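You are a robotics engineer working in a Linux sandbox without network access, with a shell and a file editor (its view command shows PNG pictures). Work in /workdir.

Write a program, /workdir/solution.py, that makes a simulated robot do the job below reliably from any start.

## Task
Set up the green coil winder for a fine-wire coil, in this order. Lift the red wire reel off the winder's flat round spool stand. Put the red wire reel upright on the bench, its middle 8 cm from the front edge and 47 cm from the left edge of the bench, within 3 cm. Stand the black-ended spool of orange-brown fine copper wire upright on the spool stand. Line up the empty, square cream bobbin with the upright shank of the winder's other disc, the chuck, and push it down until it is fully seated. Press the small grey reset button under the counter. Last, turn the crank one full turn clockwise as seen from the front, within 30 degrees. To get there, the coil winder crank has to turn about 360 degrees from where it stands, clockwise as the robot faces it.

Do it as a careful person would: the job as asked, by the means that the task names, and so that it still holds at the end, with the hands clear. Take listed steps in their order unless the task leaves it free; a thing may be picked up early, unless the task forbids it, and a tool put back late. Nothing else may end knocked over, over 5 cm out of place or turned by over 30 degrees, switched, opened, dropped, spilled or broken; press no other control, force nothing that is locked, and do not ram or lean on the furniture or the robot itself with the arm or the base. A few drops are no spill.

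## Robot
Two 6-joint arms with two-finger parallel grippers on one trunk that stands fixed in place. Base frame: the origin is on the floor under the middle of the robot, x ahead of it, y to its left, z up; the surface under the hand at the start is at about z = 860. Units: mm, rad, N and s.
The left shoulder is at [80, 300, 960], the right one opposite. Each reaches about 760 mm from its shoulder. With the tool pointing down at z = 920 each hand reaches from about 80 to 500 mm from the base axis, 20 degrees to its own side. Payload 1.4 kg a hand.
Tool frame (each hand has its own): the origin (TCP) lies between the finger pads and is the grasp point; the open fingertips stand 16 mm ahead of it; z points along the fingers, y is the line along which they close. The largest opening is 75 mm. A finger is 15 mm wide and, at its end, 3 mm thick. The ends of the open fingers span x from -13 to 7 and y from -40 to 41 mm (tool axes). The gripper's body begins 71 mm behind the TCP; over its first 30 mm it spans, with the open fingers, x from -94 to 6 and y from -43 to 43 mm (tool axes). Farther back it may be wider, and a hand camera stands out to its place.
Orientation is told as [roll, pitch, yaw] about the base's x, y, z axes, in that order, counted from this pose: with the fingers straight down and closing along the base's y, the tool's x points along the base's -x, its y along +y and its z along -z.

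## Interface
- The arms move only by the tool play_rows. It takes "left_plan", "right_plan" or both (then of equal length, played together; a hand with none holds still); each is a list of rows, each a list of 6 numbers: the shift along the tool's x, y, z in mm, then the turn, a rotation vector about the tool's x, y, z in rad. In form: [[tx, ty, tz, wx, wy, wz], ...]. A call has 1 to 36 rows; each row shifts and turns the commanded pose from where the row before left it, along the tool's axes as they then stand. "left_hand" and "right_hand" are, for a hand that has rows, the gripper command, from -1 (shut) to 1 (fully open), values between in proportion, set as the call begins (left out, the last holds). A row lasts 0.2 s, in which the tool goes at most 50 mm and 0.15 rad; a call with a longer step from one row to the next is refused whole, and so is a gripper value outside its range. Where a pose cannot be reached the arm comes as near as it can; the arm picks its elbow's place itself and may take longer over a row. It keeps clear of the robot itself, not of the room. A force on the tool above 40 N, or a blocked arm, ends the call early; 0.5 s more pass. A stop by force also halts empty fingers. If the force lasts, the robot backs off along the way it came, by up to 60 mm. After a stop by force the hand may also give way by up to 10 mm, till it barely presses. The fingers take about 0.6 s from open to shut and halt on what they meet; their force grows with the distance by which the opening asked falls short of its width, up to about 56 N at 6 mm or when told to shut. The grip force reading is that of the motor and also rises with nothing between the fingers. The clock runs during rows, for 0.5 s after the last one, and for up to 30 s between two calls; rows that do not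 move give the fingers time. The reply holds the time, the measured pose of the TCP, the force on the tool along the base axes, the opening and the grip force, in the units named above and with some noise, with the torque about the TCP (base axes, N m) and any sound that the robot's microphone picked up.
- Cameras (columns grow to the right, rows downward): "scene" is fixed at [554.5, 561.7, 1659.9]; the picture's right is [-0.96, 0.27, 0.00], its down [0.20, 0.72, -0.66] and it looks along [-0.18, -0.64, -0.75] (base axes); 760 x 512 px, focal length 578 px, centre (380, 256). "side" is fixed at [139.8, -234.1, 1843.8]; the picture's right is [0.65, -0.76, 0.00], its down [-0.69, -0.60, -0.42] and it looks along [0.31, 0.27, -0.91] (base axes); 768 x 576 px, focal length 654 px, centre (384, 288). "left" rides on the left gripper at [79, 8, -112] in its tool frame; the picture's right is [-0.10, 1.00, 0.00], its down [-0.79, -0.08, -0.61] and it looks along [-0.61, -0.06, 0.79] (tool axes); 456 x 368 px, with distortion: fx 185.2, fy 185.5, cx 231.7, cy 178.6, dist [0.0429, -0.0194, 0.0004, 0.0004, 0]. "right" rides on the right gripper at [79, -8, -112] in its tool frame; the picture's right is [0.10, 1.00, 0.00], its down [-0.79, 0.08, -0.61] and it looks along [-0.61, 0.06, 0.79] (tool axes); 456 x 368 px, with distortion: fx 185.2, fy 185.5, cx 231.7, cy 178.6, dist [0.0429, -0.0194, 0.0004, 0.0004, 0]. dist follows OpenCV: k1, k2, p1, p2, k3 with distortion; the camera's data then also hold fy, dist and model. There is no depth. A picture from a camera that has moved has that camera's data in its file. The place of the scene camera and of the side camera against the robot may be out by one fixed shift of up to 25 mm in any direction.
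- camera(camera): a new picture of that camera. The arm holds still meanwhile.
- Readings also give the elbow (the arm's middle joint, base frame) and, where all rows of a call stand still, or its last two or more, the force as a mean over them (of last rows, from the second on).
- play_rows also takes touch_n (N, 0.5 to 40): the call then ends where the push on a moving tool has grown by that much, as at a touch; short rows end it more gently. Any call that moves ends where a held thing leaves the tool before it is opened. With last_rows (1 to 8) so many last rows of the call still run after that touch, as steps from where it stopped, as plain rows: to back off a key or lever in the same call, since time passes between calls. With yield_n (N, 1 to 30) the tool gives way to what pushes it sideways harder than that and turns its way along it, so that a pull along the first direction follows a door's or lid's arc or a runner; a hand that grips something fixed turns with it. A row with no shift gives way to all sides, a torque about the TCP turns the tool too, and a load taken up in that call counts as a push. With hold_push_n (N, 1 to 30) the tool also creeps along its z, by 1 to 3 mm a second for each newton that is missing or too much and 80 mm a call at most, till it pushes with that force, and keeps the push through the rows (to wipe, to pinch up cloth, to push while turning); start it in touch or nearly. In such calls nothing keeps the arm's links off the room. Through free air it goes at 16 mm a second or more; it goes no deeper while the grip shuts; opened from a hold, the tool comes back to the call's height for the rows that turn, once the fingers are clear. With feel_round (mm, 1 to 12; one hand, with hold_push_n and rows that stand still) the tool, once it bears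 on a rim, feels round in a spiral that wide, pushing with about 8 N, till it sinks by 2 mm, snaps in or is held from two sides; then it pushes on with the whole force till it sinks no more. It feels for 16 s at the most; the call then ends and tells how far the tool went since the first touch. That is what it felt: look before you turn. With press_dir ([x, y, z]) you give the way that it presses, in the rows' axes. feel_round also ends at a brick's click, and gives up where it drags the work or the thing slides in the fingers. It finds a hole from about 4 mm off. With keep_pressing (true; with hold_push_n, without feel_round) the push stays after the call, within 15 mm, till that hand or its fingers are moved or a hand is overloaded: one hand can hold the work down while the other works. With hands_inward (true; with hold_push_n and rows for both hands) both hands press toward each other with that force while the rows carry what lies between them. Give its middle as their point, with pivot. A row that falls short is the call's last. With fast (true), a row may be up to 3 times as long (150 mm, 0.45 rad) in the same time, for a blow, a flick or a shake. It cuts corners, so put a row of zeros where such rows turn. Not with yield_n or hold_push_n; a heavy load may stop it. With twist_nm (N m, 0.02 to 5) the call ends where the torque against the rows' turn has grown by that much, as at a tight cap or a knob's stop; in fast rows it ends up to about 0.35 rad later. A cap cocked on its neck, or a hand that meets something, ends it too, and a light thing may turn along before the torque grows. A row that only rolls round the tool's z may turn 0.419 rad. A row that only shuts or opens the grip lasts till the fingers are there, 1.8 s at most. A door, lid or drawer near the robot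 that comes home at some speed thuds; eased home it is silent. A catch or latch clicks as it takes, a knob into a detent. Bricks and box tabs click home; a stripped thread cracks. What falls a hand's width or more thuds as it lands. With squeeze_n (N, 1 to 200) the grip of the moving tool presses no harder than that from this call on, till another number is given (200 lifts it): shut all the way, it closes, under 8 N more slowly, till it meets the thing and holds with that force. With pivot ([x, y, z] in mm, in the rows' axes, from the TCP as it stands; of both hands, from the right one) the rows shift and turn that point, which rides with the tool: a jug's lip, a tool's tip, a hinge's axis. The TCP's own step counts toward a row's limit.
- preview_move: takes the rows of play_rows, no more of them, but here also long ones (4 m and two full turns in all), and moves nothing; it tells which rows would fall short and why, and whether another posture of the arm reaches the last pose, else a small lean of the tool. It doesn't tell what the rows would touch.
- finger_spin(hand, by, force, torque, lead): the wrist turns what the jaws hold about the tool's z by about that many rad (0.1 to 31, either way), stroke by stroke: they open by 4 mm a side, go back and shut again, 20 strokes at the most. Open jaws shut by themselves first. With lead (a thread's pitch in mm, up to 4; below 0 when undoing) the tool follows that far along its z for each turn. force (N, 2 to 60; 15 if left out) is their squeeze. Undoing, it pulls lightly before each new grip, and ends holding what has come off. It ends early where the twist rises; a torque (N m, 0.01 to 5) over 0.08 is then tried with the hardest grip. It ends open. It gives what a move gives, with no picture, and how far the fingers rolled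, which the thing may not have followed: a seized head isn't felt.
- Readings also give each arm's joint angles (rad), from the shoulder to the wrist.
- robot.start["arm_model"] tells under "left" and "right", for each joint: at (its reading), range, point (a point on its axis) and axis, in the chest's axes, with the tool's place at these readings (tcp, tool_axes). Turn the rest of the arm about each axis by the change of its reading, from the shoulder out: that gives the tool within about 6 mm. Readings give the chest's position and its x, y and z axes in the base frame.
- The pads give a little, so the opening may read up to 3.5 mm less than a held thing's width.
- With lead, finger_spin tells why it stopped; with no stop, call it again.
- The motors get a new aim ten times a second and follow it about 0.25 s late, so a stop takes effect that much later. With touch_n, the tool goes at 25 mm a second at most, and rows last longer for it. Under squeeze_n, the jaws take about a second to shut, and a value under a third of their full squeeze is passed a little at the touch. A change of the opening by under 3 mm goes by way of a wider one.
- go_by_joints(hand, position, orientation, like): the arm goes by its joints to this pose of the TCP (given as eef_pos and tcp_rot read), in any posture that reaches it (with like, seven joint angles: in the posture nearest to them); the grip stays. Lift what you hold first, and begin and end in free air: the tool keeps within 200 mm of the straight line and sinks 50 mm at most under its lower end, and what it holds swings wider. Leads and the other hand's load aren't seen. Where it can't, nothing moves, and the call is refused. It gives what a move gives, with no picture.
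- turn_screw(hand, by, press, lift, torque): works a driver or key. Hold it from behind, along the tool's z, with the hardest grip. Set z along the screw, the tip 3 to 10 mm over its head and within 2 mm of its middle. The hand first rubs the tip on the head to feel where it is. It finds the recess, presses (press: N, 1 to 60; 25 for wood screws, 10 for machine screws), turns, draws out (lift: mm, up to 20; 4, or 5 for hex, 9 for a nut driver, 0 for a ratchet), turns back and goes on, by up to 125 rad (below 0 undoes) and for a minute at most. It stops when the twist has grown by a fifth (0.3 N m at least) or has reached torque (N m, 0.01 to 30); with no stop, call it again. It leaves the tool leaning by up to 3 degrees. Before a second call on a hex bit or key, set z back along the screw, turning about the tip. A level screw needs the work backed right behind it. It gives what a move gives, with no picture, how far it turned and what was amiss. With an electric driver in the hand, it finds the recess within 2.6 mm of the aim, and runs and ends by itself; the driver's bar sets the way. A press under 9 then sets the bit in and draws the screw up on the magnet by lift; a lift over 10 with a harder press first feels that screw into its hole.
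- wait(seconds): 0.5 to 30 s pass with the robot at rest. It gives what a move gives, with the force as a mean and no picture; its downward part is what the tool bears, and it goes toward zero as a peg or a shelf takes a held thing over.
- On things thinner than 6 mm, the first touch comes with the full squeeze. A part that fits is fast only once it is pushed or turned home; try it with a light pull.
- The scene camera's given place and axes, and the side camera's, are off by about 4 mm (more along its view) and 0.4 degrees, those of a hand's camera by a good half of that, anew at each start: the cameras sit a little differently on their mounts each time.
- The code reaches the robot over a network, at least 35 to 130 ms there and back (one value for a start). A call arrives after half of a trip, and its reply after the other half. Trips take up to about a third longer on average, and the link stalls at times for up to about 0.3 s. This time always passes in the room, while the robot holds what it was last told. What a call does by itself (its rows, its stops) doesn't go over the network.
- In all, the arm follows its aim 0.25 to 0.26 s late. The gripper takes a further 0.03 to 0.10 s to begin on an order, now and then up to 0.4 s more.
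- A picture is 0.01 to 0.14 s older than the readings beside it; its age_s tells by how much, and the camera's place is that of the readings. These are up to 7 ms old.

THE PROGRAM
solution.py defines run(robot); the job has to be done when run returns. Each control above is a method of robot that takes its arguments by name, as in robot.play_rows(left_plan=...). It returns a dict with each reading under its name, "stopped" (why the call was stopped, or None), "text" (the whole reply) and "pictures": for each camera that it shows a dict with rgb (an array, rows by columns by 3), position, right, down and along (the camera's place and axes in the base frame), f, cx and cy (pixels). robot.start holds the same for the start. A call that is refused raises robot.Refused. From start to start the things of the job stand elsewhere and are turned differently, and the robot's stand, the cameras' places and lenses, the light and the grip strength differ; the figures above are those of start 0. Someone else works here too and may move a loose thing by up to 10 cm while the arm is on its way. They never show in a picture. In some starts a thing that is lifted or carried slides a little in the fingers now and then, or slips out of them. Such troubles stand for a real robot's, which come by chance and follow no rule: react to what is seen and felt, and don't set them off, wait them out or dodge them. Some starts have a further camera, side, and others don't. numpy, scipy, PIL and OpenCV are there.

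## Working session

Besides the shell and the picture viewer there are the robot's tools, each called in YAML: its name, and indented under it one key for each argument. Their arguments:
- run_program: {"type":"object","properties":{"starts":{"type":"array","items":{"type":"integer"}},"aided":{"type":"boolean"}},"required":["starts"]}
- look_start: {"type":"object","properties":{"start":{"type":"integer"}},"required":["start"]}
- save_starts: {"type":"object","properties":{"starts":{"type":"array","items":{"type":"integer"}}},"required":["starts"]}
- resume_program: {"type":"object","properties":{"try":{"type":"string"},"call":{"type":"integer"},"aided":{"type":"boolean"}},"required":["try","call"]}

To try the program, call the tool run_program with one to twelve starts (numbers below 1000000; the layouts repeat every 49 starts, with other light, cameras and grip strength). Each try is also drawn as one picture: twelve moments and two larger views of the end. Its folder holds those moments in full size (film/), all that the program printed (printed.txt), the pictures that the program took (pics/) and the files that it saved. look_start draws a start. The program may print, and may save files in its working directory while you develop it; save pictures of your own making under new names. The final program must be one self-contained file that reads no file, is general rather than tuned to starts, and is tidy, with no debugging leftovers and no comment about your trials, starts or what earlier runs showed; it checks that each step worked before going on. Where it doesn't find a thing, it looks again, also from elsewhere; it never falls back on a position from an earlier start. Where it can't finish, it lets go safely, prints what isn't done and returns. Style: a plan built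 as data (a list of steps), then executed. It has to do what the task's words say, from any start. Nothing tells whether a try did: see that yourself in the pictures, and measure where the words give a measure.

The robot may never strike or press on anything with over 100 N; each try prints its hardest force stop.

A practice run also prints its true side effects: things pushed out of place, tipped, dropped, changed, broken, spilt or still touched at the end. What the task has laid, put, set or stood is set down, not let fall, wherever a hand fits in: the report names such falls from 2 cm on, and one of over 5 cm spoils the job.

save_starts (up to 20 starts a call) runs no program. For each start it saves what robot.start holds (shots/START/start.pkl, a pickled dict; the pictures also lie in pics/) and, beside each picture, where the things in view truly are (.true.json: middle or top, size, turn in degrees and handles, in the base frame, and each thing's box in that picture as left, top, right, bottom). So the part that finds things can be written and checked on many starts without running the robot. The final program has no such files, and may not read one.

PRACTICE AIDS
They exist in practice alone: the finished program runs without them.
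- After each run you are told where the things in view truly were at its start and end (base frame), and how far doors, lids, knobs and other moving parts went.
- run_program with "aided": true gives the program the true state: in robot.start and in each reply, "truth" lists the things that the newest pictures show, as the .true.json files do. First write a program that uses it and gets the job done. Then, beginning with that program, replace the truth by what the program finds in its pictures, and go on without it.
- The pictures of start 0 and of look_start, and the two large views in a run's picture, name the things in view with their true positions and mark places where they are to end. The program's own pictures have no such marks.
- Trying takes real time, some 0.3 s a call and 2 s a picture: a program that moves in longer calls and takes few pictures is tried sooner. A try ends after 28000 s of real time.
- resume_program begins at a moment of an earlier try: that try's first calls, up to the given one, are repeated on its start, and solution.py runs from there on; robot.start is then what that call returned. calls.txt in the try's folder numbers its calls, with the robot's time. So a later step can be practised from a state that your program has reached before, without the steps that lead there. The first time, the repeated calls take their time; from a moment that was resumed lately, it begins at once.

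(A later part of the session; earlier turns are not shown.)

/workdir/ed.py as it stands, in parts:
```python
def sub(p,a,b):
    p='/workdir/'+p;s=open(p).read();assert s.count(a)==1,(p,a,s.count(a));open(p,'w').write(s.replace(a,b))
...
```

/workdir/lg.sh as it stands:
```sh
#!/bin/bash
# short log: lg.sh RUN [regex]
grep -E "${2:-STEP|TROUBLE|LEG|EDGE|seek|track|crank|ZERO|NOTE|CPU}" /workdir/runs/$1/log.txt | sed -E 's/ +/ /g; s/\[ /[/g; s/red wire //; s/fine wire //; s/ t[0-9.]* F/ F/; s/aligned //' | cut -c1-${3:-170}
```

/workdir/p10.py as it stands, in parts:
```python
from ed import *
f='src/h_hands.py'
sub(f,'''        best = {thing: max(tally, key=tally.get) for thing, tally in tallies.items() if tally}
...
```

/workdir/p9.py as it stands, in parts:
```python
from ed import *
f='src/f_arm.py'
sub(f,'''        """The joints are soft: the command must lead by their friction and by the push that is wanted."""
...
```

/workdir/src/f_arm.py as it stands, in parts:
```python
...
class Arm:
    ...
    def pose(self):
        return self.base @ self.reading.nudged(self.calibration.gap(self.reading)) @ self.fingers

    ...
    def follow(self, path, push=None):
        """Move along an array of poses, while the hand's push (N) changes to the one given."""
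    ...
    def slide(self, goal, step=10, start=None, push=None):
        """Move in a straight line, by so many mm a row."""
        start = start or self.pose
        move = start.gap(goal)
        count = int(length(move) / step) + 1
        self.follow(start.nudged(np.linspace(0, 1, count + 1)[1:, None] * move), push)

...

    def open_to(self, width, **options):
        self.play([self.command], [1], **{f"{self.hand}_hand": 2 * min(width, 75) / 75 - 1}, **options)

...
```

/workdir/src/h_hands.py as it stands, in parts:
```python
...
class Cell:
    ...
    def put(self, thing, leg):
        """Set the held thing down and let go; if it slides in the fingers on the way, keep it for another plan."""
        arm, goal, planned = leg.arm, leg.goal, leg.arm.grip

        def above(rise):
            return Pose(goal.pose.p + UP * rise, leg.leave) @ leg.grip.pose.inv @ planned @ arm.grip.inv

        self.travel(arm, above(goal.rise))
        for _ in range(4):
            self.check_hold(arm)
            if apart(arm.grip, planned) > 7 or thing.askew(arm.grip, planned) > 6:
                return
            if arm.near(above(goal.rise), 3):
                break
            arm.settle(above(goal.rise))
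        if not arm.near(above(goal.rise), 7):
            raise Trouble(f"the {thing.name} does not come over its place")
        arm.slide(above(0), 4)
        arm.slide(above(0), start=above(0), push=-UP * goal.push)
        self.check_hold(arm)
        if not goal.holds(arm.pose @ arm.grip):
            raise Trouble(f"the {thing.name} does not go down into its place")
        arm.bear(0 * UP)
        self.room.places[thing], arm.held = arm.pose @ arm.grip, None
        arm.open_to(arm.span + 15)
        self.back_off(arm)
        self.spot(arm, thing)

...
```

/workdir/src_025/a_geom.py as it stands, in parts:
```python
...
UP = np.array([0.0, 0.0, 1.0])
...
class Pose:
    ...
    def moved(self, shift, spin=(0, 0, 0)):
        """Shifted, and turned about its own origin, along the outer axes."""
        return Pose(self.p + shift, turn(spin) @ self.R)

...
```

run_program:
  starts: [140,123]
  aided: true

```text
start 140: the program ran to its end; ended at 369 s after 164 calls; force stops 0; side effects: none; picture: runs/028_start140/film.png
truly, at the start (base frame, mm): insulated wire reel middle [596.0, -49.0, 1001.0], turned -24.0 degrees; fine copper wire spool middle [480.0, 233.0, 885.0], turned 52.0 degrees; winder spool stand top [610.0, -55.0, 984.0], turned -90.0 degrees; coil bobbin middle [570.0, 261.0, 882.0], turned 80.0 degrees; winder chuck top [590.0, 80.0, 987.0], turned -90.0 degrees; coil winder reset button middle [507.0, 85.0, 898.0], slid to -0.0 (shut 0.0, open 3.0); coil winder crank middle [475.0, -40.0, 899.0], turned to -0.0 degrees (shut 0.0, open 360.0); new field coil middle [490.0, -329.0, 876.0], turned -90.0 degrees; varnish brush middle [590.0, -439.0, 867.0], turned -170.0 degrees; varnish tin middle [650.0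, -329.0, 890.0], turned -90.0 degrees; winding bench left drawer middle [584.0, -200.0, 743.0], slid to 0.0 (shut 0.0, open 386.0); coil winder spindle middle [590.0, 80.0, 986.0], turned to 0.0 degrees (shut 0.0, open 360.0)
truly, at the end (base frame, mm): insulated wire reel middle [596.0, -49.0, 1001.0], turned -24.0 degrees; fine copper wire spool middle [480.0, 233.0, 885.0], turned 52.0 degrees; winder spool stand top [610.0, -55.0, 984.0], turned -90.0 degrees; coil bobbin middle [592.0, 80.0, 1009.0], turned 88.0 degrees; winder chuck top [590.0, 80.0, 987.0], turned -93.0 degrees; coil winder reset button middle [507.0, 85.0, 898.0], slid to -0.0 (shut 0.0, open 3.0); coil winder crank middle [475.0, -40.0, 899.0], turned to -0.4 degrees (shut 0.0, open 360.0); coil winder spindle middle [590.0, 80.0, 986.0], turned to -2.9 degrees (shut 0.0, open 360.0); new field coil middle [490.0, -329.0, 876.0], turned -90.0 degrees; varnish brush middle [590.0, -439.0, 867.0], turned -170.0 degrees; winding bench left drawer middle [584.0, -200.0, 743.0], slid to 0.0 (shut 0.0, open 386.0); varnish tin middle [650.0, -329.0, 890.0], turned -90.0 degrees
truly, parts that move: coil winder reset button slides from 0 (shut) to 3 (open) mm: -0 at the start, -0 to -0 on the way, -0 at the end; coil winder crank turns from 0 (shut) to 360 (open) degrees: -0 at the start, -0.8 to 0.6 on the way, -0.4 at the end; winding bench left drawer slides from 0 (shut) to 386 (open) mm: 0 at the start, 0 to 0 on the way, 0 at the end; coil winder spindle turns from 0 (shut) to 360 (open) degrees: 0 at the start, -6.6 to 4.6 on the way, -2.9 at the end
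The winder is set up.

start 123: the program ran to its end; ended at 350 s after 161 calls; force stops 0; side effects: none; picture: runs/028_start123/film.png
truly, at the start (base frame, mm): insulated wire reel middle [615.0, -17.0, 1001.0], turned 93.0 degrees; fine copper wire spool middle [438.0, 288.0, 885.0], turned -172.0 degrees; winder spool stand top [610.0, -5.0, 984.0], turned -90.0 degrees; coil bobbin middle [568.0, 293.0, 882.0], turned -97.0 degrees; winder chuck top [590.0, 130.0, 987.0], turned -90.0 degrees; coil winder reset button middle [507.0, 135.0, 898.0], slid to -0.0 (shut 0.0, open 3.0); coil winder crank middle [475.0, 10.0, 899.0], turned to -0.0 degrees (shut 0.0, open 360.0); new field coil middle [434.0, -320.0, 876.0], turned -90.0 degrees; varnish brush middle [534.0, -430.0, 867.0], turned -170.0 degrees; varnish tin middle [594.0, -320.0, 890.0], turned -90.0 degrees; coil winder spindle middle [590.0, 130.0, 986.0], turned to 0.0 degrees (shut 0.0, open 360.0); winding bench left drawer middle [584.0, -150.0, 743.0], slid to 0.0 (shut 0.0, open 386.0)
truly, at the end (base frame, mm): insulated wire reel middle [615.0, -17.0, 1001.0], turned 93.0 degrees; fine copper wire spool middle [438.0, 288.0, 885.0], turned -172.0 degrees; winder spool stand top [610.0, -5.0, 984.0], turned -90.0 degrees; coil bobbin middle [591.0, 130.0, 1009.0], turned -90.0 degrees; winder chuck top [590.0, 130.0, 987.0], turned -92.0 degrees; coil winder reset button middle [507.0, 135.0, 898.0], slid to -0.0 (shut 0.0, open 3.0); coil winder crank middle [475.0, 10.0, 899.0], turned to -0.2 degrees (shut 0.0, open 360.0); coil winder spindle middle [590.0, 130.0, 986.0], turned to -1.9 degrees (shut 0.0, open 360.0); new field coil middle [434.0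, -320.0, 876.0], turned -90.0 degrees; varnish brush middle [534.0, -430.0, 867.0], turned -170.0 degrees; varnish tin middle [594.0, -320.0, 890.0], turned -90.0 degrees; winding bench left drawer middle [584.0, -150.0, 743.0], slid to 0.0 (shut 0.0, open 386.0)
truly, parts that move: coil winder reset button slides from 0 (shut) to 3 (open) mm: -0 at the start, -0 to -0 on the way, -0 at the end; coil winder crank turns from 0 (shut) to 360 (open) degrees: -0 at the start, -0.6 to 0.6 on the way, -0.2 at the end; coil winder spindle turns from 0 (shut) to 360 (open) degrees: 0 at the start, -4.9 to 5 on the way, -1.9 at the end; winding bench left drawer slides from 0 (shut) to 386 (open) mm: 0 at the start, 0 to 0 on the way, 0 at the end
The winder is set up.
```

```bash
cd /workdir && for s in 140 123; do ./lg.sh 028_start$s "TRIAL|TROUBLE"; done
```

```text
TRIAL 0 4 [-3. -0.2] 3.6 [9.4 3.1 -0.6] TRUE mid [-1. -1. 150.] yaw 92.0 tilt 0 spindle -87.0
TRIAL 1 7 [1.9 2.4] 3.6 [2. 2. -2.1] TRUE mid [1. 0. 149.] yaw 91.0 tilt 0 spindle -85.0
TRIAL 2 4 [-1.1 2.8] -0.6 [4.4 4.4 -1.2] TRUE mid [-1. 2. 150.] yaw 87.0 tilt 0 spindle -92.0
TRIAL 3 7 [1.4 -2.7] -0.7 [2. 2. -0.3] TRUE mid [1. -2. 150.] yaw 88.0 tilt 1 spindle -92.0
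TRIAL 4 4 [-2.9 -0.9] -3.8 [8.4 0.8 -1.1] TRUE mid [0. 1. 150.] yaw 85.0 tilt 1 spindle -95.0
TRIAL 5 7 [0.1 -3. ] 0.3 [9.7 1.8 -1.3] TRUE mid [2. -2. 150.] yaw 89.0 tilt 0 spindle -91.0
TRIAL 6 4 [-1.4 2.6] 2.3 [2.2 2.2 -0.4] TRUE mid [1. 1. 150.] yaw 90.0 tilt 1 spindle -91.0
TRIAL 7 7 [-1. 2.8] -0.4 [0.8 0.8 -1.4] TRUE mid [2. 2. 150.] yaw 88.0 tilt 0 spindle -92.0
TRIAL 8 4 [2. 2.2] -0.8 [0.7 0.7 -1.5] TRUE mid [2. 0. 149.] yaw 87.0 tilt 0 spindle -93.0
TRIAL 9 7 [0.9 2.9] -1.9 [2.1 2.1 -2. ] TRUE mid [2. 1. 150.] yaw 86.0 tilt 0 spindle -94.0
TRIAL 10 4 [-0. -3.] -1.8 [1.3 1.3 -1.3] TRUE mid [2. -2. 150.] yaw 85.0 tilt 0 spindle -93.0
TRIAL 11 7 [-3. 0.3] 3.8 [3.6 3.6 -1. ] TRUE mid [2. -2. 149.] yaw 91.0 tilt 0 spindle -90.0
TRIAL 12 4 [2.9 -0.7] 1.8 [1. 1. -1.7] TRUE mid [2. -2. 150.] yaw 89.0 tilt 0 spindle -90.0
TRIAL 13 7 [-2.9 -0.8] -1.8 [7.8 1.5 -0.6] TRUE mid [-1. 1. 150.] yaw 85.0 tilt 1 spindle -96.0
TRIAL 0 4 [-3. -0.2] 3.6 [10.8 7.5 -0.9] TRUE mid [-2. 0. 150.] yaw -86.0 tilt 1 spindle -86.0
TRIAL 1 7 [1.9 2.4] 3.6 [2.6 2.6 0.3] TRUE mid [1. 1. 150.] yaw -87.0 tilt 1 spindle -85.0
TRIAL 2 4 [-1.1 2.8] -0.6 [5.8 3.4 -1.7] TRUE mid [-1. 2. 150.] yaw -91.0 tilt 0 spindle -92.0
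TRIAL 3 7 [1.4 -2.7] -0.7 [3.4 3.4 -0.3] TRUE mid [1. -2. 150.] yaw -91.0 tilt 1 spindle -92.0
TRIAL 4 4 [-2.9 -0.9] -3.8 [9.3 2.8 0. ] TRUE mid [-1. 2. 150.] yaw -94.0 tilt 1 spindle -95.0
TRIAL 5 7 [0.1 -3. ] 0.3 [3.7 3.7 -0.8] TRUE mid [1. -2. 150.] yaw -90.0 tilt 1 spindle -88.0
TRIAL 6 4 [-1.4 2.6] 2.3 [4.2 4.2 -0.2] TRUE mid [-2. 2. 150.] yaw -88.0 tilt 1 spindle -89.0
TRIAL 7 7 [-1. 2.8] -0.4 [3.6 3.6 -0.3] TRUE mid [1. 1. 150.] yaw -91.0 tilt 1 spindle -91.0
TRIAL 8 4 [2. 2.2] -0.8 [2.8 2.8 -1. ] TRUE mid [2. 2. 149.] yaw -92.0 tilt 0 spindle -91.0
TRIAL 9 7 [0.9 2.9] -1.9 [3.3 3.3 -0.3] TRUE mid [1. 2. 150.] yaw -93.0 tilt 1 spindle -92.0
TRIAL 10 4 [-0. -3.] -1.8 [3.3 3.3 -0. ] TRUE mid [1. -2. 150.] yaw -93.0 tilt 1 spindle -90.0
TRIAL 11 7 [-3. 0.3] 3.8 [4.4 4.4 0. ] TRUE mid [-1. -1. 150.] yaw -88.0 tilt 1 spindle -88.0
TRIAL 12 4 [2.9 -0.7] 1.8 [4. 4. -0.9] TRUE mid [2. -1. 149.] yaw -90.0 tilt 0 spindle -89.0
TRIAL 13 7 [-2.9 -0.8] -1.8 [9.3 3.4 -1.1] TRUE mid [0. 1. 150.] yaw -93.0 tilt 0 spindle -94.0
```

```bash
cd /workdir && cat > /tmp/e.py <<'E'
from ed import *
sub('src/h_hands.py','''        arm.slide(above(0), 4)
        arm.slide(above(0), start=above(0), push=-UP * goal.push)
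''','''        arm.lower(above(0), goal.push)
''')
sub('src/f_arm.py','''    def open_to(self, width, **options):''','''    def lower(self, goal, push):
        """Go down to a pose and push there. What catches on a rim is eased in by a little circling."""
        self.slide(goal, 4)
        if (self.pose.p - goal.p)[2] > 5:
            angle = np.linspace(0, 4 * np.pi, 25)[:, None]
            size = np.minimum(np.minimum(angle, angle[::-1]), 1)
            circle = np.hstack([np.cos(angle), np.sin(angle), 0 * angle])
            self.follow(goal.moved(5 * size * circle, 0.07 * size * np.sin(1.5 * angle) * UP))
        self.slide(goal, start=goal, push=-UP * push)

    def open_to(self, width, **options):''')
E
python /tmp/e.py
cat > noside.py <<'E'
import os
SEED=int(os.getcwd().split('start')[-1].split('_')[0].split('/')[0])
_begin=begin
def begin(robot):
    r=_begin(robot);r.start=dict(r.start,pictures={k:v for k,v in r.start['pictures'].items() if k!='side' and (k!='scene' or SEED not in (163,165,175,183))});return r
E
python build.py hooks.py noside.py
```

```text
1774 lines
```

run_program:
  starts: [163,164,165,167,150,175,183,126,134,101]
  aided: true

```text
start 163: the program ran to its end; ended at 831 s after 283 calls; force stops 0; side effects: none; picture: runs/029_start163/film.png
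truly, at the start (base frame, mm): insulated wire reel middle [630.0, -59.0, 1001.0], turned 120.0 degrees; fine copper wire spool middle [434.0, 168.0, 885.0], turned 168.0 degrees; winder spool stand top [610.0, -55.0, 984.0], turned -90.0 degrees; coil bobbin middle [641.0, 232.0, 882.0], turned -130.0 degrees; winder chuck top [590.0, 80.0, 987.0], turned -90.0 degrees; coil winder reset button middle [507.0, 85.0, 898.0], slid to -0.0 (shut 0.0, open 3.0); coil winder crank middle [475.0, -40.0, 899.0], turned to -0.0 degrees (shut 0.0, open 360.0); new field coil middle [461.0, -370.0, 876.0], turned -90.0 degrees; varnish tin middle [621.0, -370.0, 890.0], turned -90.0 degrees; varnish brush middle [561.0, -480.0, 867.0], turned -170.0 degrees; winding bench left drawer middle [584.0, -200.0, 743.0], slid to 0.0 (shut 0.0, open 386.0); coil winder spindle middle [590.0, 80.0, 986.0], turned to 0.0 degrees (shut 0.0, open 360.0)
truly, at the end (base frame, mm): insulated wire reel middle [457.0, -170.0, 877.0], turned 82.0 degrees; fine copper wire spool middle [607.0, -55.0, 1009.0], turned 146.0 degrees; winder spool stand top [610.0, -55.0, 984.0], turned -90.0 degrees; coil bobbin middle [591.0, 79.0, 1009.0], turned -82.0 degrees; winder chuck top [590.0, 80.0, 987.0], turned -81.0 degrees; coil winder reset button middle [507.0, 85.0, 898.0], slid to -0.0 (shut 0.0, open 3.0); coil winder crank middle [475.0, -39.0, 899.0], turned to 361.1 degrees (shut 0.0, open 360.0); new field coil middle [461.0, -370.0, 876.0], turned -90.0 degrees; varnish brush middle [561.0, -480.0, 867.0], turned -170.0 degrees; varnish tin middle [621.0, -370.0, 890.0], turned -90.0 degrees; coil winder spindle middle [590.0, 80.0, 986.0], turned to 2888.5 degrees (shut 0.0, open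 360.0); winding bench left drawer middle [584.0, -200.0, 743.0], slid to 0.0 (shut 0.0, open 386.0)
truly, parts that move: coil winder reset button slides from 0 (shut) to 3 (open) mm: -0 at the start, -0 to 2.8 on the way, -0 at the end; coil winder crank turns from 0 (shut) to 360 (open) degrees: -0 at the start, -0.2 to 361.1 on the way, 361.1 at the end; winding bench left drawer slides from 0 (shut) to 386 (open) mm: 0 at the start, 0 to 0 on the way, 0 at the end; coil winder spindle turns from 0 (shut) to 360 (open) degrees: 0 at the start, -1.6 to 2888.5 on the way, 2888.5 at the end
Trouble: the right arm does not reach that far.
Trouble: the bobbin is not to be seen.
Trouble: the bobbin is not to be seen.
Trouble: the bobbin is not to be seen.
Not done: take the hands clear and see that all still holds.

start 164: the program ran to its end; ended at 306 s after 142 calls; force stops 0; side effects: none; picture: runs/029_start164/film.png
truly, at the start (base frame, mm): insulated wire reel middle [611.0, -36.0, 1001.0], turned 97.0 degrees; fine copper wire spool middle [427.0, 181.0, 885.0], turned 37.0 degrees; winder spool stand top [610.0, -55.0, 984.0], turned -90.0 degrees; coil bobbin middle [588.0, 219.0, 882.0], turned -61.0 degrees; winder chuck top [590.0, 80.0, 987.0], turned -90.0 degrees; coil winder reset button middle [507.0, 85.0, 898.0], slid to -0.0 (shut 0.0, open 3.0); coil winder crank middle [475.0, -40.0, 899.0], turned to -0.0 degrees (shut 0.0, open 360.0); new field coil middle [490.0, -331.0, 876.0], turned -90.0 degrees; varnish brush middle [590.0, -441.0, 867.0], turned -170.0 degrees; varnish tin middle [650.0, -331.0, 890.0], turned -90.0 degrees; winding bench left drawer middle [584.0, -200.0, 743.0], slid to 0.0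 (shut 0.0, open 386.0); coil winder spindle middle [590.0, 80.0, 986.0], turned to 0.0 degrees (shut 0.0, open 360.0)
truly, at the end (base frame, mm): insulated wire reel middle [461.0, -169.0, 877.0], turned 98.0 degrees; fine copper wire spool middle [608.0, -55.0, 1009.0], turned 30.0 degrees; winder spool stand top [610.0, -55.0, 984.0], turned -90.0 degrees; coil bobbin middle [590.0, 79.0, 1009.0], turned 31.0 degrees; winder chuck top [590.0, 80.0, 987.0], turned -56.0 degrees; coil winder reset button middle [507.0, 85.0, 898.0], slid to -0.0 (shut 0.0, open 3.0); coil winder crank middle [475.0, -37.0, 899.0], turned to 364.3 degrees (shut 0.0, open 360.0); new field coil middle [490.0, -331.0, 876.0], turned -90.0 degrees; varnish brush middle [590.0, -441.0, 867.0], turned -170.0 degrees; varnish tin middle [650.0, -331.0, 890.0], turned -90.0 degrees; coil winder spindle middle [590.0, 80.0, 986.0], turned to 2914.3 degrees (shut 0.0, open 360.0)
truly, parts that move: coil winder reset button slides from 0 (shut) to 3 (open) mm: -0 at the start, -0 to 3 on the way, -0 at the end; coil winder crank turns from 0 (shut) to 360 (open) degrees: -0 at the start, -0.1 to 364.3 on the way, 364.3 at the end; winding bench left drawer slides from 0 (shut) to 386 (open) mm: 0 at the start, 0 to 0 on the way, 0 at the end; coil winder spindle turns from 0 (shut) to 360 (open) degrees: 0 at the start, -1 to 2914.3 on the way, 2914.3 at the end
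The winder is set up.

start 165: the program ran to its end; ended at 915 s after 293 calls; force stops 0; side effects: none; picture: runs/029_start165/film.png
truly, at the start (base frame, mm): insulated wire reel middle [591.0, -156.0, 1001.0], turned 174.0 degrees; fine copper wire spool middle [452.0, 66.0, 885.0], turned 146.0 degrees; winder spool stand top [610.0, -155.0, 984.0], turned -90.0 degrees; coil bobbin middle [680.0, 178.0, 882.0], turned -3.0 degrees; winder chuck top [590.0, -20.0, 987.0], turned -90.0 degrees; coil winder reset button middle [507.0, -15.0, 898.0], slid to -0.0 (shut 0.0, open 3.0); coil winder crank middle [475.0, -140.0, 899.0], turned to -0.0 degrees (shut 0.0, open 360.0); new field coil middle [457.0, -470.0, 876.0], turned -90.0 degrees; winding bench left drawer middle [584.0, -300.0, 743.0], slid to 0.0 (shut 0.0, open 386.0); varnish tin middle [617.0, -470.0, 890.0], turned -90.0 degrees; varnish brush middle [557.0, -580.0, 867.0], turned -170.0 degrees; coil winder spindle middle [590.0, -20.0, 986.0], turned to 0.0 degrees (shut 0.0, open 360.0)
truly, at the end (base frame, mm): insulated wire reel middle [458.0, -269.0, 877.0], turned 174.0 degrees; fine copper wire spool middle [611.0, -156.0, 1009.0], turned 131.0 degrees; winder spool stand top [610.0, -155.0, 984.0], turned -90.0 degrees; coil bobbin middle [589.0, -21.0, 1009.0], turned 20.0 degrees; winder chuck top [590.0, -20.0, 987.0], turned -70.0 degrees; coil winder reset button middle [507.0, -15.0, 898.0], slid to -0.0 (shut 0.0, open 3.0); coil winder crank middle [475.0, -138.0, 899.0], turned to 362.5 degrees (shut 0.0, open 360.0); new field coil middle [457.0, -470.0, 876.0], turned -90.0 degrees; varnish tin middle [617.0, -470.0, 890.0], turned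 -90.0 degrees; varnish brush middle [557.0, -580.0, 867.0], turned -170.0 degrees; blue component cabinet valves drawer middle [157.0, 753.0, 1021.0], slid to -0.0 (shut 0.0, open 125.0); winding bench left drawer middle [584.0, -300.0, 743.0], slid to 0.0 (shut 0.0, open 386.0)
truly, parts that move: coil winder reset button slides from 0 (shut) to 3 (open) mm: -0 at the start, -0 to 3 on the way, -0 at the end; coil winder crank turns from 0 (shut) to 360 (open) degrees: -0 at the start, -0.2 to 362.5 on the way, 362.5 at the end; winding bench left drawer slides from 0 (shut) to 386 (open) mm: 0 at the start, 0 to 0 on the way, 0 at the end; coil winder spindle turns from 0 (shut) to 360 (open) degrees: 0 at the start, -1.8 to 2899.6 on the way, 2899.6 at the end; blue component cabinet valves drawer slides from 0 (shut) to 125 (open) mm: -0 at the start, -0 to -0 on the way, -0 at the end
Trouble: the bobbin is not to be seen.
Trouble: the bobbin is not to be seen.
Trouble: no hand can carry the bobbin to its place.
Not done: take the hands clear and see that all still holds.

start 167: the program ran to its end; ended at 401 s after 163 calls; force stops 0; side effects: none; picture: runs/029_start167/film.png
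truly, at the start (base frame, mm): insulated wire reel middle [594.0, -48.0, 1001.0], turned 130.0 degrees; fine copper wire spool middle [420.0, 251.0, 885.0], turned -11.0 degrees; winder spool stand top [610.0, -55.0, 984.0], turned -90.0 degrees; coil bobbin middle [652.0, 261.0, 882.0], turned -143.0 degrees; winder chuck top [590.0, 80.0, 987.0], turned -90.0 degrees; coil winder reset button middle [507.0, 85.0, 898.0], slid to -0.0 (shut 0.0, open 3.0); coil winder crank middle [475.0, -40.0, 899.0], turned to -0.0 degrees (shut 0.0, open 360.0); new field coil middle [524.0, -370.0, 876.0], turned -90.0 degrees; winding bench left drawer middle [584.0, -200.0, 743.0], slid to 0.0 (shut 0.0, open 386.0); varnish brush middle [624.0, -480.0, 867.0], turned -170.0 degrees; varnish tin middle [684.0, -370.0, 890.0], turned -90.0 degrees; coil winder spindle middle [590.0, 80.0, 986.0], turned to 0.0 degrees (shut 0.0, open 360.0)
truly, at the end (base frame, mm): insulated wire reel middle [461.0, -168.0, 877.0], turned 138.0 degrees; fine copper wire spool middle [608.0, -55.0, 1009.0], turned -39.0 degrees; winder spool stand top [610.0, -55.0, 984.0], turned -90.0 degrees; coil bobbin middle [589.0, 81.0, 1009.0], turned -90.0 degrees; winder chuck top [590.0, 80.0, 987.0], turned -89.0 degrees; coil winder crank middle [475.0, -40.0, 899.0], turned to 360.1 degrees (shut 0.0, open 360.0); new field coil middle [524.0, -370.0, 876.0], turned -90.0 degrees; coil winder spindle middle [590.0, 80.0, 986.0], turned to 2881.0 degrees (shut 0.0, open 360.0); varnish brush middle [624.0, -480.0, 867.0], turned -170.0 degrees; varnish tin middle [684.0, -370.0, 890.0], turned -90.0 degrees
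truly, parts that move: coil winder reset button slides from 0 (shut) to 3 (open) mm: -0 at the start, -0 to 3 on the way, -0 at the end; coil winder crank turns from 0 (shut) to 360 (open) degrees: -0 at the start, -0 to 360.1 on the way, 360.1 at the end; winding bench left drawer slides from 0 (shut) to 386 (open) mm: 0 at the start, 0 to 0 on the way, 0 at the end; coil winder spindle turns from 0 (shut) to 360 (open) degrees: 0 at the start, 0 to 2881 on the way, 2881 at the end
The winder is set up.

start 150: the program ran to its end; ended at 356 s after 176 calls; force stops 0; side effects: none; picture: runs/029_start150/film.png
truly, at the start (base frame, mm): insulated wire reel middle [715.0, 296.0, 1001.0], turned -60.0 degrees; winding bench top [860.0, -350.0, 860.0], turned -90.0 degrees; fine copper wire spool middle [598.0, 501.0, 885.0], turned 108.0 degrees; winder spool stand top [760.0, 295.0, 984.0], turned -90.0 degrees; coil bobbin middle [682.0, 560.0, 882.0], turned 2.0 degrees; winder chuck top [740.0, 430.0, 987.0], turned -90.0 degrees; coil winder reset button middle [657.0, 435.0, 898.0], slid to -0.0 (shut 0.0, open 3.0); coil winder crank middle [625.0, 310.0, 899.0], turned to -0.0 degrees (shut 0.0, open 360.0); varnish brush middle [686.0, -130.0, 867.0], turned -170.0 degrees; new field coil middle [586.0, -20.0, 876.0], turned -90.0 degrees; coil winder spindle middle [740.0, 430.0, 986.0], turned to 0.0 degrees (shut 0.0, open 360.0); winding bench left drawer middle [734.0, 150.0, 743.0], slid to 0.0 (shut 0.0, open 386.0); varnish tin middle [746.0, -20.0, 890.0], turned -90.0 degrees
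truly, at the end (base frame, mm): insulated wire reel middle [603.0, 178.0, 877.0], turned -90.0 degrees; fine copper wire spool middle [761.0, 294.0, 1009.0], turned 100.0 degrees; winder spool stand top [760.0, 295.0, 984.0], turned -90.0 degrees; coil bobbin middle [742.0, 430.0, 1009.0], turned 14.0 degrees; winder chuck top [740.0, 430.0, 987.0], turned -75.0 degrees; coil winder reset button middle [657.0, 435.0, 898.0], slid to -0.0 (shut 0.0, open 3.0); coil winder crank middle [625.0, 311.0, 899.0], turned to 361.9 degrees (shut 0.0, open 360.0)
truly, parts that move: coil winder reset button slides from 0 (shut) to 3 (open) mm: -0 at the start, -0 to 2.8 on the way, -0 at the end; coil winder crank turns from 0 (shut) to 360 (open) degrees: -0 at the start, -0.2 to 361.9 on the way, 361.9 at the end; coil winder spindle turns from 0 (shut) to 360 (open) degrees: 0 at the start, -1.4 to 2894.9 on the way, 2894.9 at the end; winding bench left drawer slides from 0 (shut) to 386 (open) mm: 0 at the start, 0 to 0 on the way, 0 at the end
The winder is set up.

start 175: the program ran to its end; ended at 1374 s after 317 calls; force stops 0; side effects: none; picture: runs/029_start175/film.png
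truly, at the start (base frame, mm): insulated wire reel middle [606.0, -37.0, 1001.0], turned -156.0 degrees; fine copper wire spool middle [512.0, 269.0, 885.0], turned 86.0 degrees; winder spool stand top [610.0, -55.0, 984.0], turned -90.0 degrees; coil bobbin middle [705.0, 201.0, 882.0], turned 100.0 degrees; winder chuck top [590.0, 80.0, 987.0], turned -90.0 degrees; coil winder reset button middle [507.0, 85.0, 898.0], slid to -0.0 (shut 0.0, open 3.0); coil winder crank middle [475.0, -40.0, 899.0], turned to -0.0 degrees (shut 0.0, open 360.0); new field coil middle [529.0, -370.0, 876.0], turned -90.0 degrees; winding bench left drawer middle [584.0, -200.0, 743.0], slid to 0.0 (shut 0.0, open 386.0); varnish brush middle [629.0, -480.0, 867.0], turned -170.0 degrees; varnish tin middle [689.0, -370.0, 890.0], turned -90.0 degrees; coil winder spindle middle [590.0, 80.0, 986.0], turned to 0.0 degrees (shut 0.0, open 360.0)
truly, at the end (base frame, mm): insulated wire reel middle [459.0, -168.0, 877.0], turned -164.0 degrees; fine copper wire spool middle [607.0, -53.0, 1009.0], turned 69.0 degrees; winder spool stand top [610.0, -55.0, 984.0], turned -90.0 degrees; coil bobbin middle [589.0, 79.0, 1009.0], turned 103.0 degrees; winder chuck top [590.0, 80.0, 987.0], turned -76.0 degrees; coil winder reset button middle [507.0, 85.0, 898.0], slid to -0.0 (shut 0.0, open 3.0); coil winder crank middle [475.0, -39.0, 899.0], turned to 361.8 degrees (shut 0.0, open 360.0); new field coil middle [529.0, -370.0, 876.0], turned -90.0 degrees; coil winder spindle middle [590.0, 80.0, 986.0], turned to 2894.5 degrees (shut 0.0, open 360.0); varnish brush middle [629.0, -480.0, 867.0], turned -170.0 degrees
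truly, parts that move: coil winder reset button slides from 0 (shut) to 3 (open) mm: -0 at the start, -0 to 3 on the way, -0 at the end; coil winder crank turns from 0 (shut) to 360 (open) degrees: -0 at the start, -0 to 361.8 on the way, 361.8 at the end; winding bench left drawer slides from 0 (shut) to 386 (open) mm: 0 at the start, 0 to 0 on the way, 0 at the end; coil winder spindle turns from 0 (shut) to 360 (open) degrees: 0 at the start, 0 to 2894.5 on the way, 2894.5 at the end
Trouble: the bobbin is not to be seen.
Trouble: the bobbin moved as the hand came.
Trouble: the bobbin is not to be seen.
Not done: take the hands clear and see that all still holds.

start 183: the program ran to its end; ended at 812 s after 208 calls; force stops 0; side effects: spool tipped; spool was dropped, not set down; picture: runs/029_start183/film.png
truly, at the start (base frame, mm): insulated wire reel middle [586.0, -153.0, 1001.0], turned 124.0 degrees; fine copper wire spool middle [456.0, -42.0, 885.0], turned 92.0 degrees; winder spool stand top [610.0, -155.0, 984.0], turned -90.0 degrees; coil bobbin middle [724.0, 48.0, 882.0], turned 54.0 degrees; winder chuck top [590.0, -20.0, 987.0], turned -90.0 degrees; coil winder reset button middle [507.0, -15.0, 898.0], slid to -0.0 (shut 0.0, open 3.0); coil winder crank middle [475.0, -140.0, 899.0], turned to -0.0 degrees (shut 0.0, open 360.0); new field coil middle [529.0, -470.0, 876.0], turned -90.0 degrees; winding bench left drawer middle [584.0, -300.0, 743.0], slid to 0.0 (shut 0.0, open 386.0); varnish tin middle [689.0, -470.0, 890.0], turned -90.0 degrees; coil winder spindle middle [590.0, -20.0, 986.0], turned to 0.0 degrees (shut 0.0, open 360.0); varnish brush middle [629.0, -580.0, 867.0], turned -170.0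 degrees
truly, at the end (base frame, mm): insulated wire reel middle [548.0, -404.0, 890.0], turned -64.0 degrees; fine copper wire spool middle [456.0, -42.0, 885.0], turned 92.0 degrees; winder spool stand top [610.0, -155.0, 984.0], turned -90.0 degrees; coil bobbin middle [724.0, 48.0, 882.0], turned 54.0 degrees; winder chuck top [590.0, -20.0, 987.0], turned -65.0 degrees; coil winder reset button middle [507.0, -15.0, 898.0], slid to -0.0 (shut 0.0, open 3.0); coil winder crank middle [475.0, -138.0, 899.0], turned to 3.1 degrees (shut 0.0, open 360.0); new field coil middle [529.0, -473.0, 876.0], turned -92.0 degrees; winding bench left drawer middle [584.0, -300.0, 743.0], slid to 0.0 (shut 0.0, open 386.0)
truly, parts that move: coil winder reset button slides from 0 (shut) to 3 (open) mm: -0 at the start, -0 to -0 on the way, -0 at the end; coil winder crank turns from 0 (shut) to 360 (open) degrees: -0 at the start, -0 to 3.1 on the way, 3.1 at the end; winding bench left drawer slides from 0 (shut) to 386 (open) mm: 0 at the start, 0 to 0 on the way, 0 at the end; coil winder spindle turns from 0 (shut) to 360 (open) degrees: 0 at the start, 0 to 25.1 on the way, 25.1 at the end; blue component cabinet valves drawer slides from 0 (shut) to 125 (open) mm: -0 at the start, -0 to -0 on the way, -0 at the end
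Trouble: the right arm was stopped: stopped in row 14 (right hand): the held thing left the tool; the commanded pose is now the measured one.
Trouble: no hand can carry the red wire reel to its place.
Trouble: no hand can carry the red wire reel to its place.
Trouble: no hand can carry the red wire reel to its place.
Trouble: no hand can carry the red wire reel to its place.
Trouble: no hand can carry the red wire reel to its place.
Trouble: the red wire reel is not to be seen.
Trouble: the red wire reel is not to be seen.
Trouble: the red wire reel is not to be seen.
Trouble: the red wire reel is not to be seen.
Not done: put the red wire reel on the bench; stand the fine wire spool on the spool stand; seat the bobbin on the chuck; press the reset button; turn the crank one full turn clockwise; take the hands clear and see that all still holds.

start 126: the program ran to its end; ended at 437 s after 157 calls; force stops 0; side effects: none; picture: runs/029_start126/film.png
truly, at the start (base frame, mm): insulated wire reel middle [606.0, -37.0, 1001.0], turned -156.0 degrees; fine copper wire spool middle [512.0, 269.0, 885.0], turned 86.0 degrees; winder spool stand top [610.0, -55.0, 984.0], turned -90.0 degrees; coil bobbin middle [705.0, 201.0, 882.0], turned 100.0 degrees; winder chuck top [590.0, 80.0, 987.0], turned -90.0 degrees; coil winder reset button middle [507.0, 85.0, 898.0], slid to -0.0 (shut 0.0, open 3.0); coil winder crank middle [475.0, -40.0, 899.0], turned to -0.0 degrees (shut 0.0, open 360.0); new field coil middle [529.0, -370.0, 876.0], turned -90.0 degrees; winding bench left drawer middle [584.0, -200.0, 743.0], slid to 0.0 (shut 0.0, open 386.0); varnish brush middle [629.0, -480.0, 867.0], turned -170.0 degrees; varnish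 tin middle [689.0, -370.0, 890.0], turned -90.0 degrees; coil winder spindle middle [590.0, 80.0, 986.0], turned to 0.0 degrees (shut 0.0, open 360.0)
truly, at the end (base frame, mm): insulated wire reel middle [455.0, -172.0, 877.0], turned -164.0 degrees; fine copper wire spool middle [610.0, -55.0, 1009.0], turned 65.0 degrees; winder spool stand top [610.0, -55.0, 984.0], turned -90.0 degrees; coil bobbin middle [590.0, 78.0, 1009.0], turned 100.0 degrees; winder chuck top [590.0, 80.0, 987.0], turned -81.0 degrees; coil winder reset button middle [507.0, 85.0, 898.0], slid to -0.0 (shut 0.0, open 3.0); coil winder crank middle [475.0, -39.0, 899.0], turned to 361.1 degrees (shut 0.0, open 360.0); new field coil middle [529.0, -370.0, 876.0], turned -90.0 degrees; coil winder spindle middle [590.0, 80.0, 986.0], turned to 2888.7 degrees (shut 0.0, open 360.0); varnish brush middle [629.0, -480.0, 867.0], turned -170.0 degrees
truly, parts that move: coil winder reset button slides from 0 (shut) to 3 (open) mm: -0 at the start, -0 to 3 on the way, -0 at the end; coil winder crank turns from 0 (shut) to 360 (open) degrees: -0 at the start, -0 to 361.1 on the way, 361.1 at the end; winding bench left drawer slides from 0 (shut) to 386 (open) mm: 0 at the start, 0 to 0 on the way, 0 at the end; coil winder spindle turns from 0 (shut) to 360 (open) degrees: 0 at the start, 0 to 2888.7 on the way, 2888.7 at the end
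The winder is set up.

start 134: the program ran to its end; ended at 441 s after 201 calls; force stops 0; side effects: none; picture: runs/029_start134/film.png
truly, at the start (base frame, mm): insulated wire reel middle [586.0, -153.0, 1001.0], turned 124.0 degrees; fine copper wire spool middle [456.0, -42.0, 885.0], turned 92.0 degrees; winder spool stand top [610.0, -155.0, 984.0], turned -90.0 degrees; coil bobbin middle [724.0, 48.0, 882.0], turned 54.0 degrees; winder chuck top [590.0, -20.0, 987.0], turned -90.0 degrees; coil winder reset button middle [507.0, -15.0, 898.0], slid to -0.0 (shut 0.0, open 3.0); coil winder crank middle [475.0, -140.0, 899.0], turned to -0.0 degrees (shut 0.0, open 360.0); new field coil middle [529.0, -470.0, 876.0], turned -90.0 degrees; winding bench left drawer middle [584.0, -300.0, 743.0], slid to 0.0 (shut 0.0, open 386.0); varnish tin middle [689.0, -470.0, 890.0], turned -90.0 degrees; coil winder spindle middle [590.0, -20.0, 986.0], turned to 0.0 degrees (shut 0.0, open 360.0); varnish brush middle [629.0, -580.0, 867.0], turned -170.0 degrees
truly, at the end (base frame, mm): insulated wire reel middle [461.0, -273.0, 877.0], turned 74.0 degrees; fine copper wire spool middle [609.0, -157.0, 1009.0], turned 84.0 degrees; winder spool stand top [610.0, -155.0, 984.0], turned -90.0 degrees; coil bobbin middle [591.0, -20.0, 1009.0], turned 100.0 degrees; winder chuck top [590.0, -20.0, 987.0], turned -78.0 degrees; coil winder reset button middle [507.0, -15.0, 898.0], slid to -0.0 (shut 0.0, open 3.0); coil winder crank middle [475.0, -139.0, 899.0], turned to 361.5 degrees (shut 0.0, open 360.0); new field coil middle [529.0, -470.0, 876.0], turned -90.0 degrees; winding bench left drawer middle [584.0, -300.0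, 743.0], slid to 0.0 (shut 0.0, open 386.0)
truly, parts that move: coil winder reset button slides from 0 (shut) to 3 (open) mm: -0 at the start, -0 to 3 on the way, -0 at the end; coil winder crank turns from 0 (shut) to 360 (open) degrees: -0 at the start, -0 to 361.5 on the way, 361.5 at the end; winding bench left drawer slides from 0 (shut) to 386 (open) mm: 0 at the start, 0 to 0 on the way, 0 at the end; coil winder spindle turns from 0 (shut) to 360 (open) degrees: 0 at the start, 0 to 2892.4 on the way, 2892.4 at the end; blue component cabinet valves drawer slides from 0 (shut) to 125 (open) mm: -0 at the start, -0 to -0 on the way, -0 at the end; blue component cabinet motors six volt drawer slides from 0 (shut) to 125 (open) mm: -0 at the start, -0 to -0 on the way, -0 at the end; blue component cabinet tuners drawer slides from 0 (shut) to 125 (open) mm: 0 at the start, 0 to 0 on the way, 0 at the end
Trouble: the right arm was stopped: stopped in row 7 (right hand): the held thing left the tool; the commanded pose is now the measured one.
Trouble: the left arm does not reach that far.
The winder is set up.

start 101: the program ran to its end; ended at 342 s after 159 calls; force stops 0; side effects: none; picture: runs/029_start101/film.png
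truly, at the start (base frame, mm): insulated wire reel middle [715.0, 296.0, 1001.0], turned -60.0 degrees; winding bench top [860.0, -350.0, 860.0], turned -90.0 degrees; fine copper wire spool middle [598.0, 501.0, 885.0], turned 108.0 degrees; winder spool stand top [760.0, 295.0, 984.0], turned -90.0 degrees; coil bobbin middle [682.0, 560.0, 882.0], turned 2.0 degrees; winder chuck top [740.0, 430.0, 987.0], turned -90.0 degrees; coil winder reset button middle [657.0, 435.0, 898.0], slid to -0.0 (shut 0.0, open 3.0); coil winder crank middle [625.0, 310.0, 899.0], turned to -0.0 degrees (shut 0.0, open 360.0); varnish brush middle [686.0, -130.0, 867.0], turned -170.0 degrees; new field coil middle [586.0, -20.0, 876.0], turned -90.0 degrees; coil winder spindle middle [740.0, 430.0, 986.0], turned to 0.0 degrees (shut 0.0, open 360.0); winding bench left drawer middle [734.0, 150.0, 743.0], slid to 0.0 (shut 0.0, open 386.0); varnish tin middle [746.0, -20.0, 890.0], turned -90.0 degrees
truly, at the end (base frame, mm): insulated wire reel middle [607.0, 183.0, 877.0], turned -82.0 degrees; fine copper wire spool middle [760.0, 294.0, 1009.0], turned 94.0 degrees; winder spool stand top [760.0, 295.0, 984.0], turned -90.0 degrees; coil bobbin middle [742.0, 429.0, 1009.0], turned -2.0 degrees; winder chuck top [740.0, 430.0, 987.0], turned -91.0 degrees; coil winder reset button middle [657.0, 435.0, 898.0], slid to -0.0 (shut 0.0, open 3.0); coil winder crank middle [625.0, 310.0, 899.0], turned to 359.8 degrees (shut 0.0, open 360.0)
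truly, parts that move: coil winder reset button slides from 0 (shut) to 3 (open) mm: -0 at the start, -0 to 2.7 on the way, -0 at the end; coil winder crank turns from 0 (shut) to 360 (open) degrees: -0 at the start, -0.3 to 359.8 on the way, 359.8 at the end; coil winder spindle turns from 0 (shut) to 360 (open) degrees: 0 at the start, -2.5 to 2878.6 on the way, 2878.6 at the end; winding bench left drawer slides from 0 (shut) to 386 (open) mm: 0 at the start, 0 to 0 on the way, 0 at the end
The winder is set up.
```

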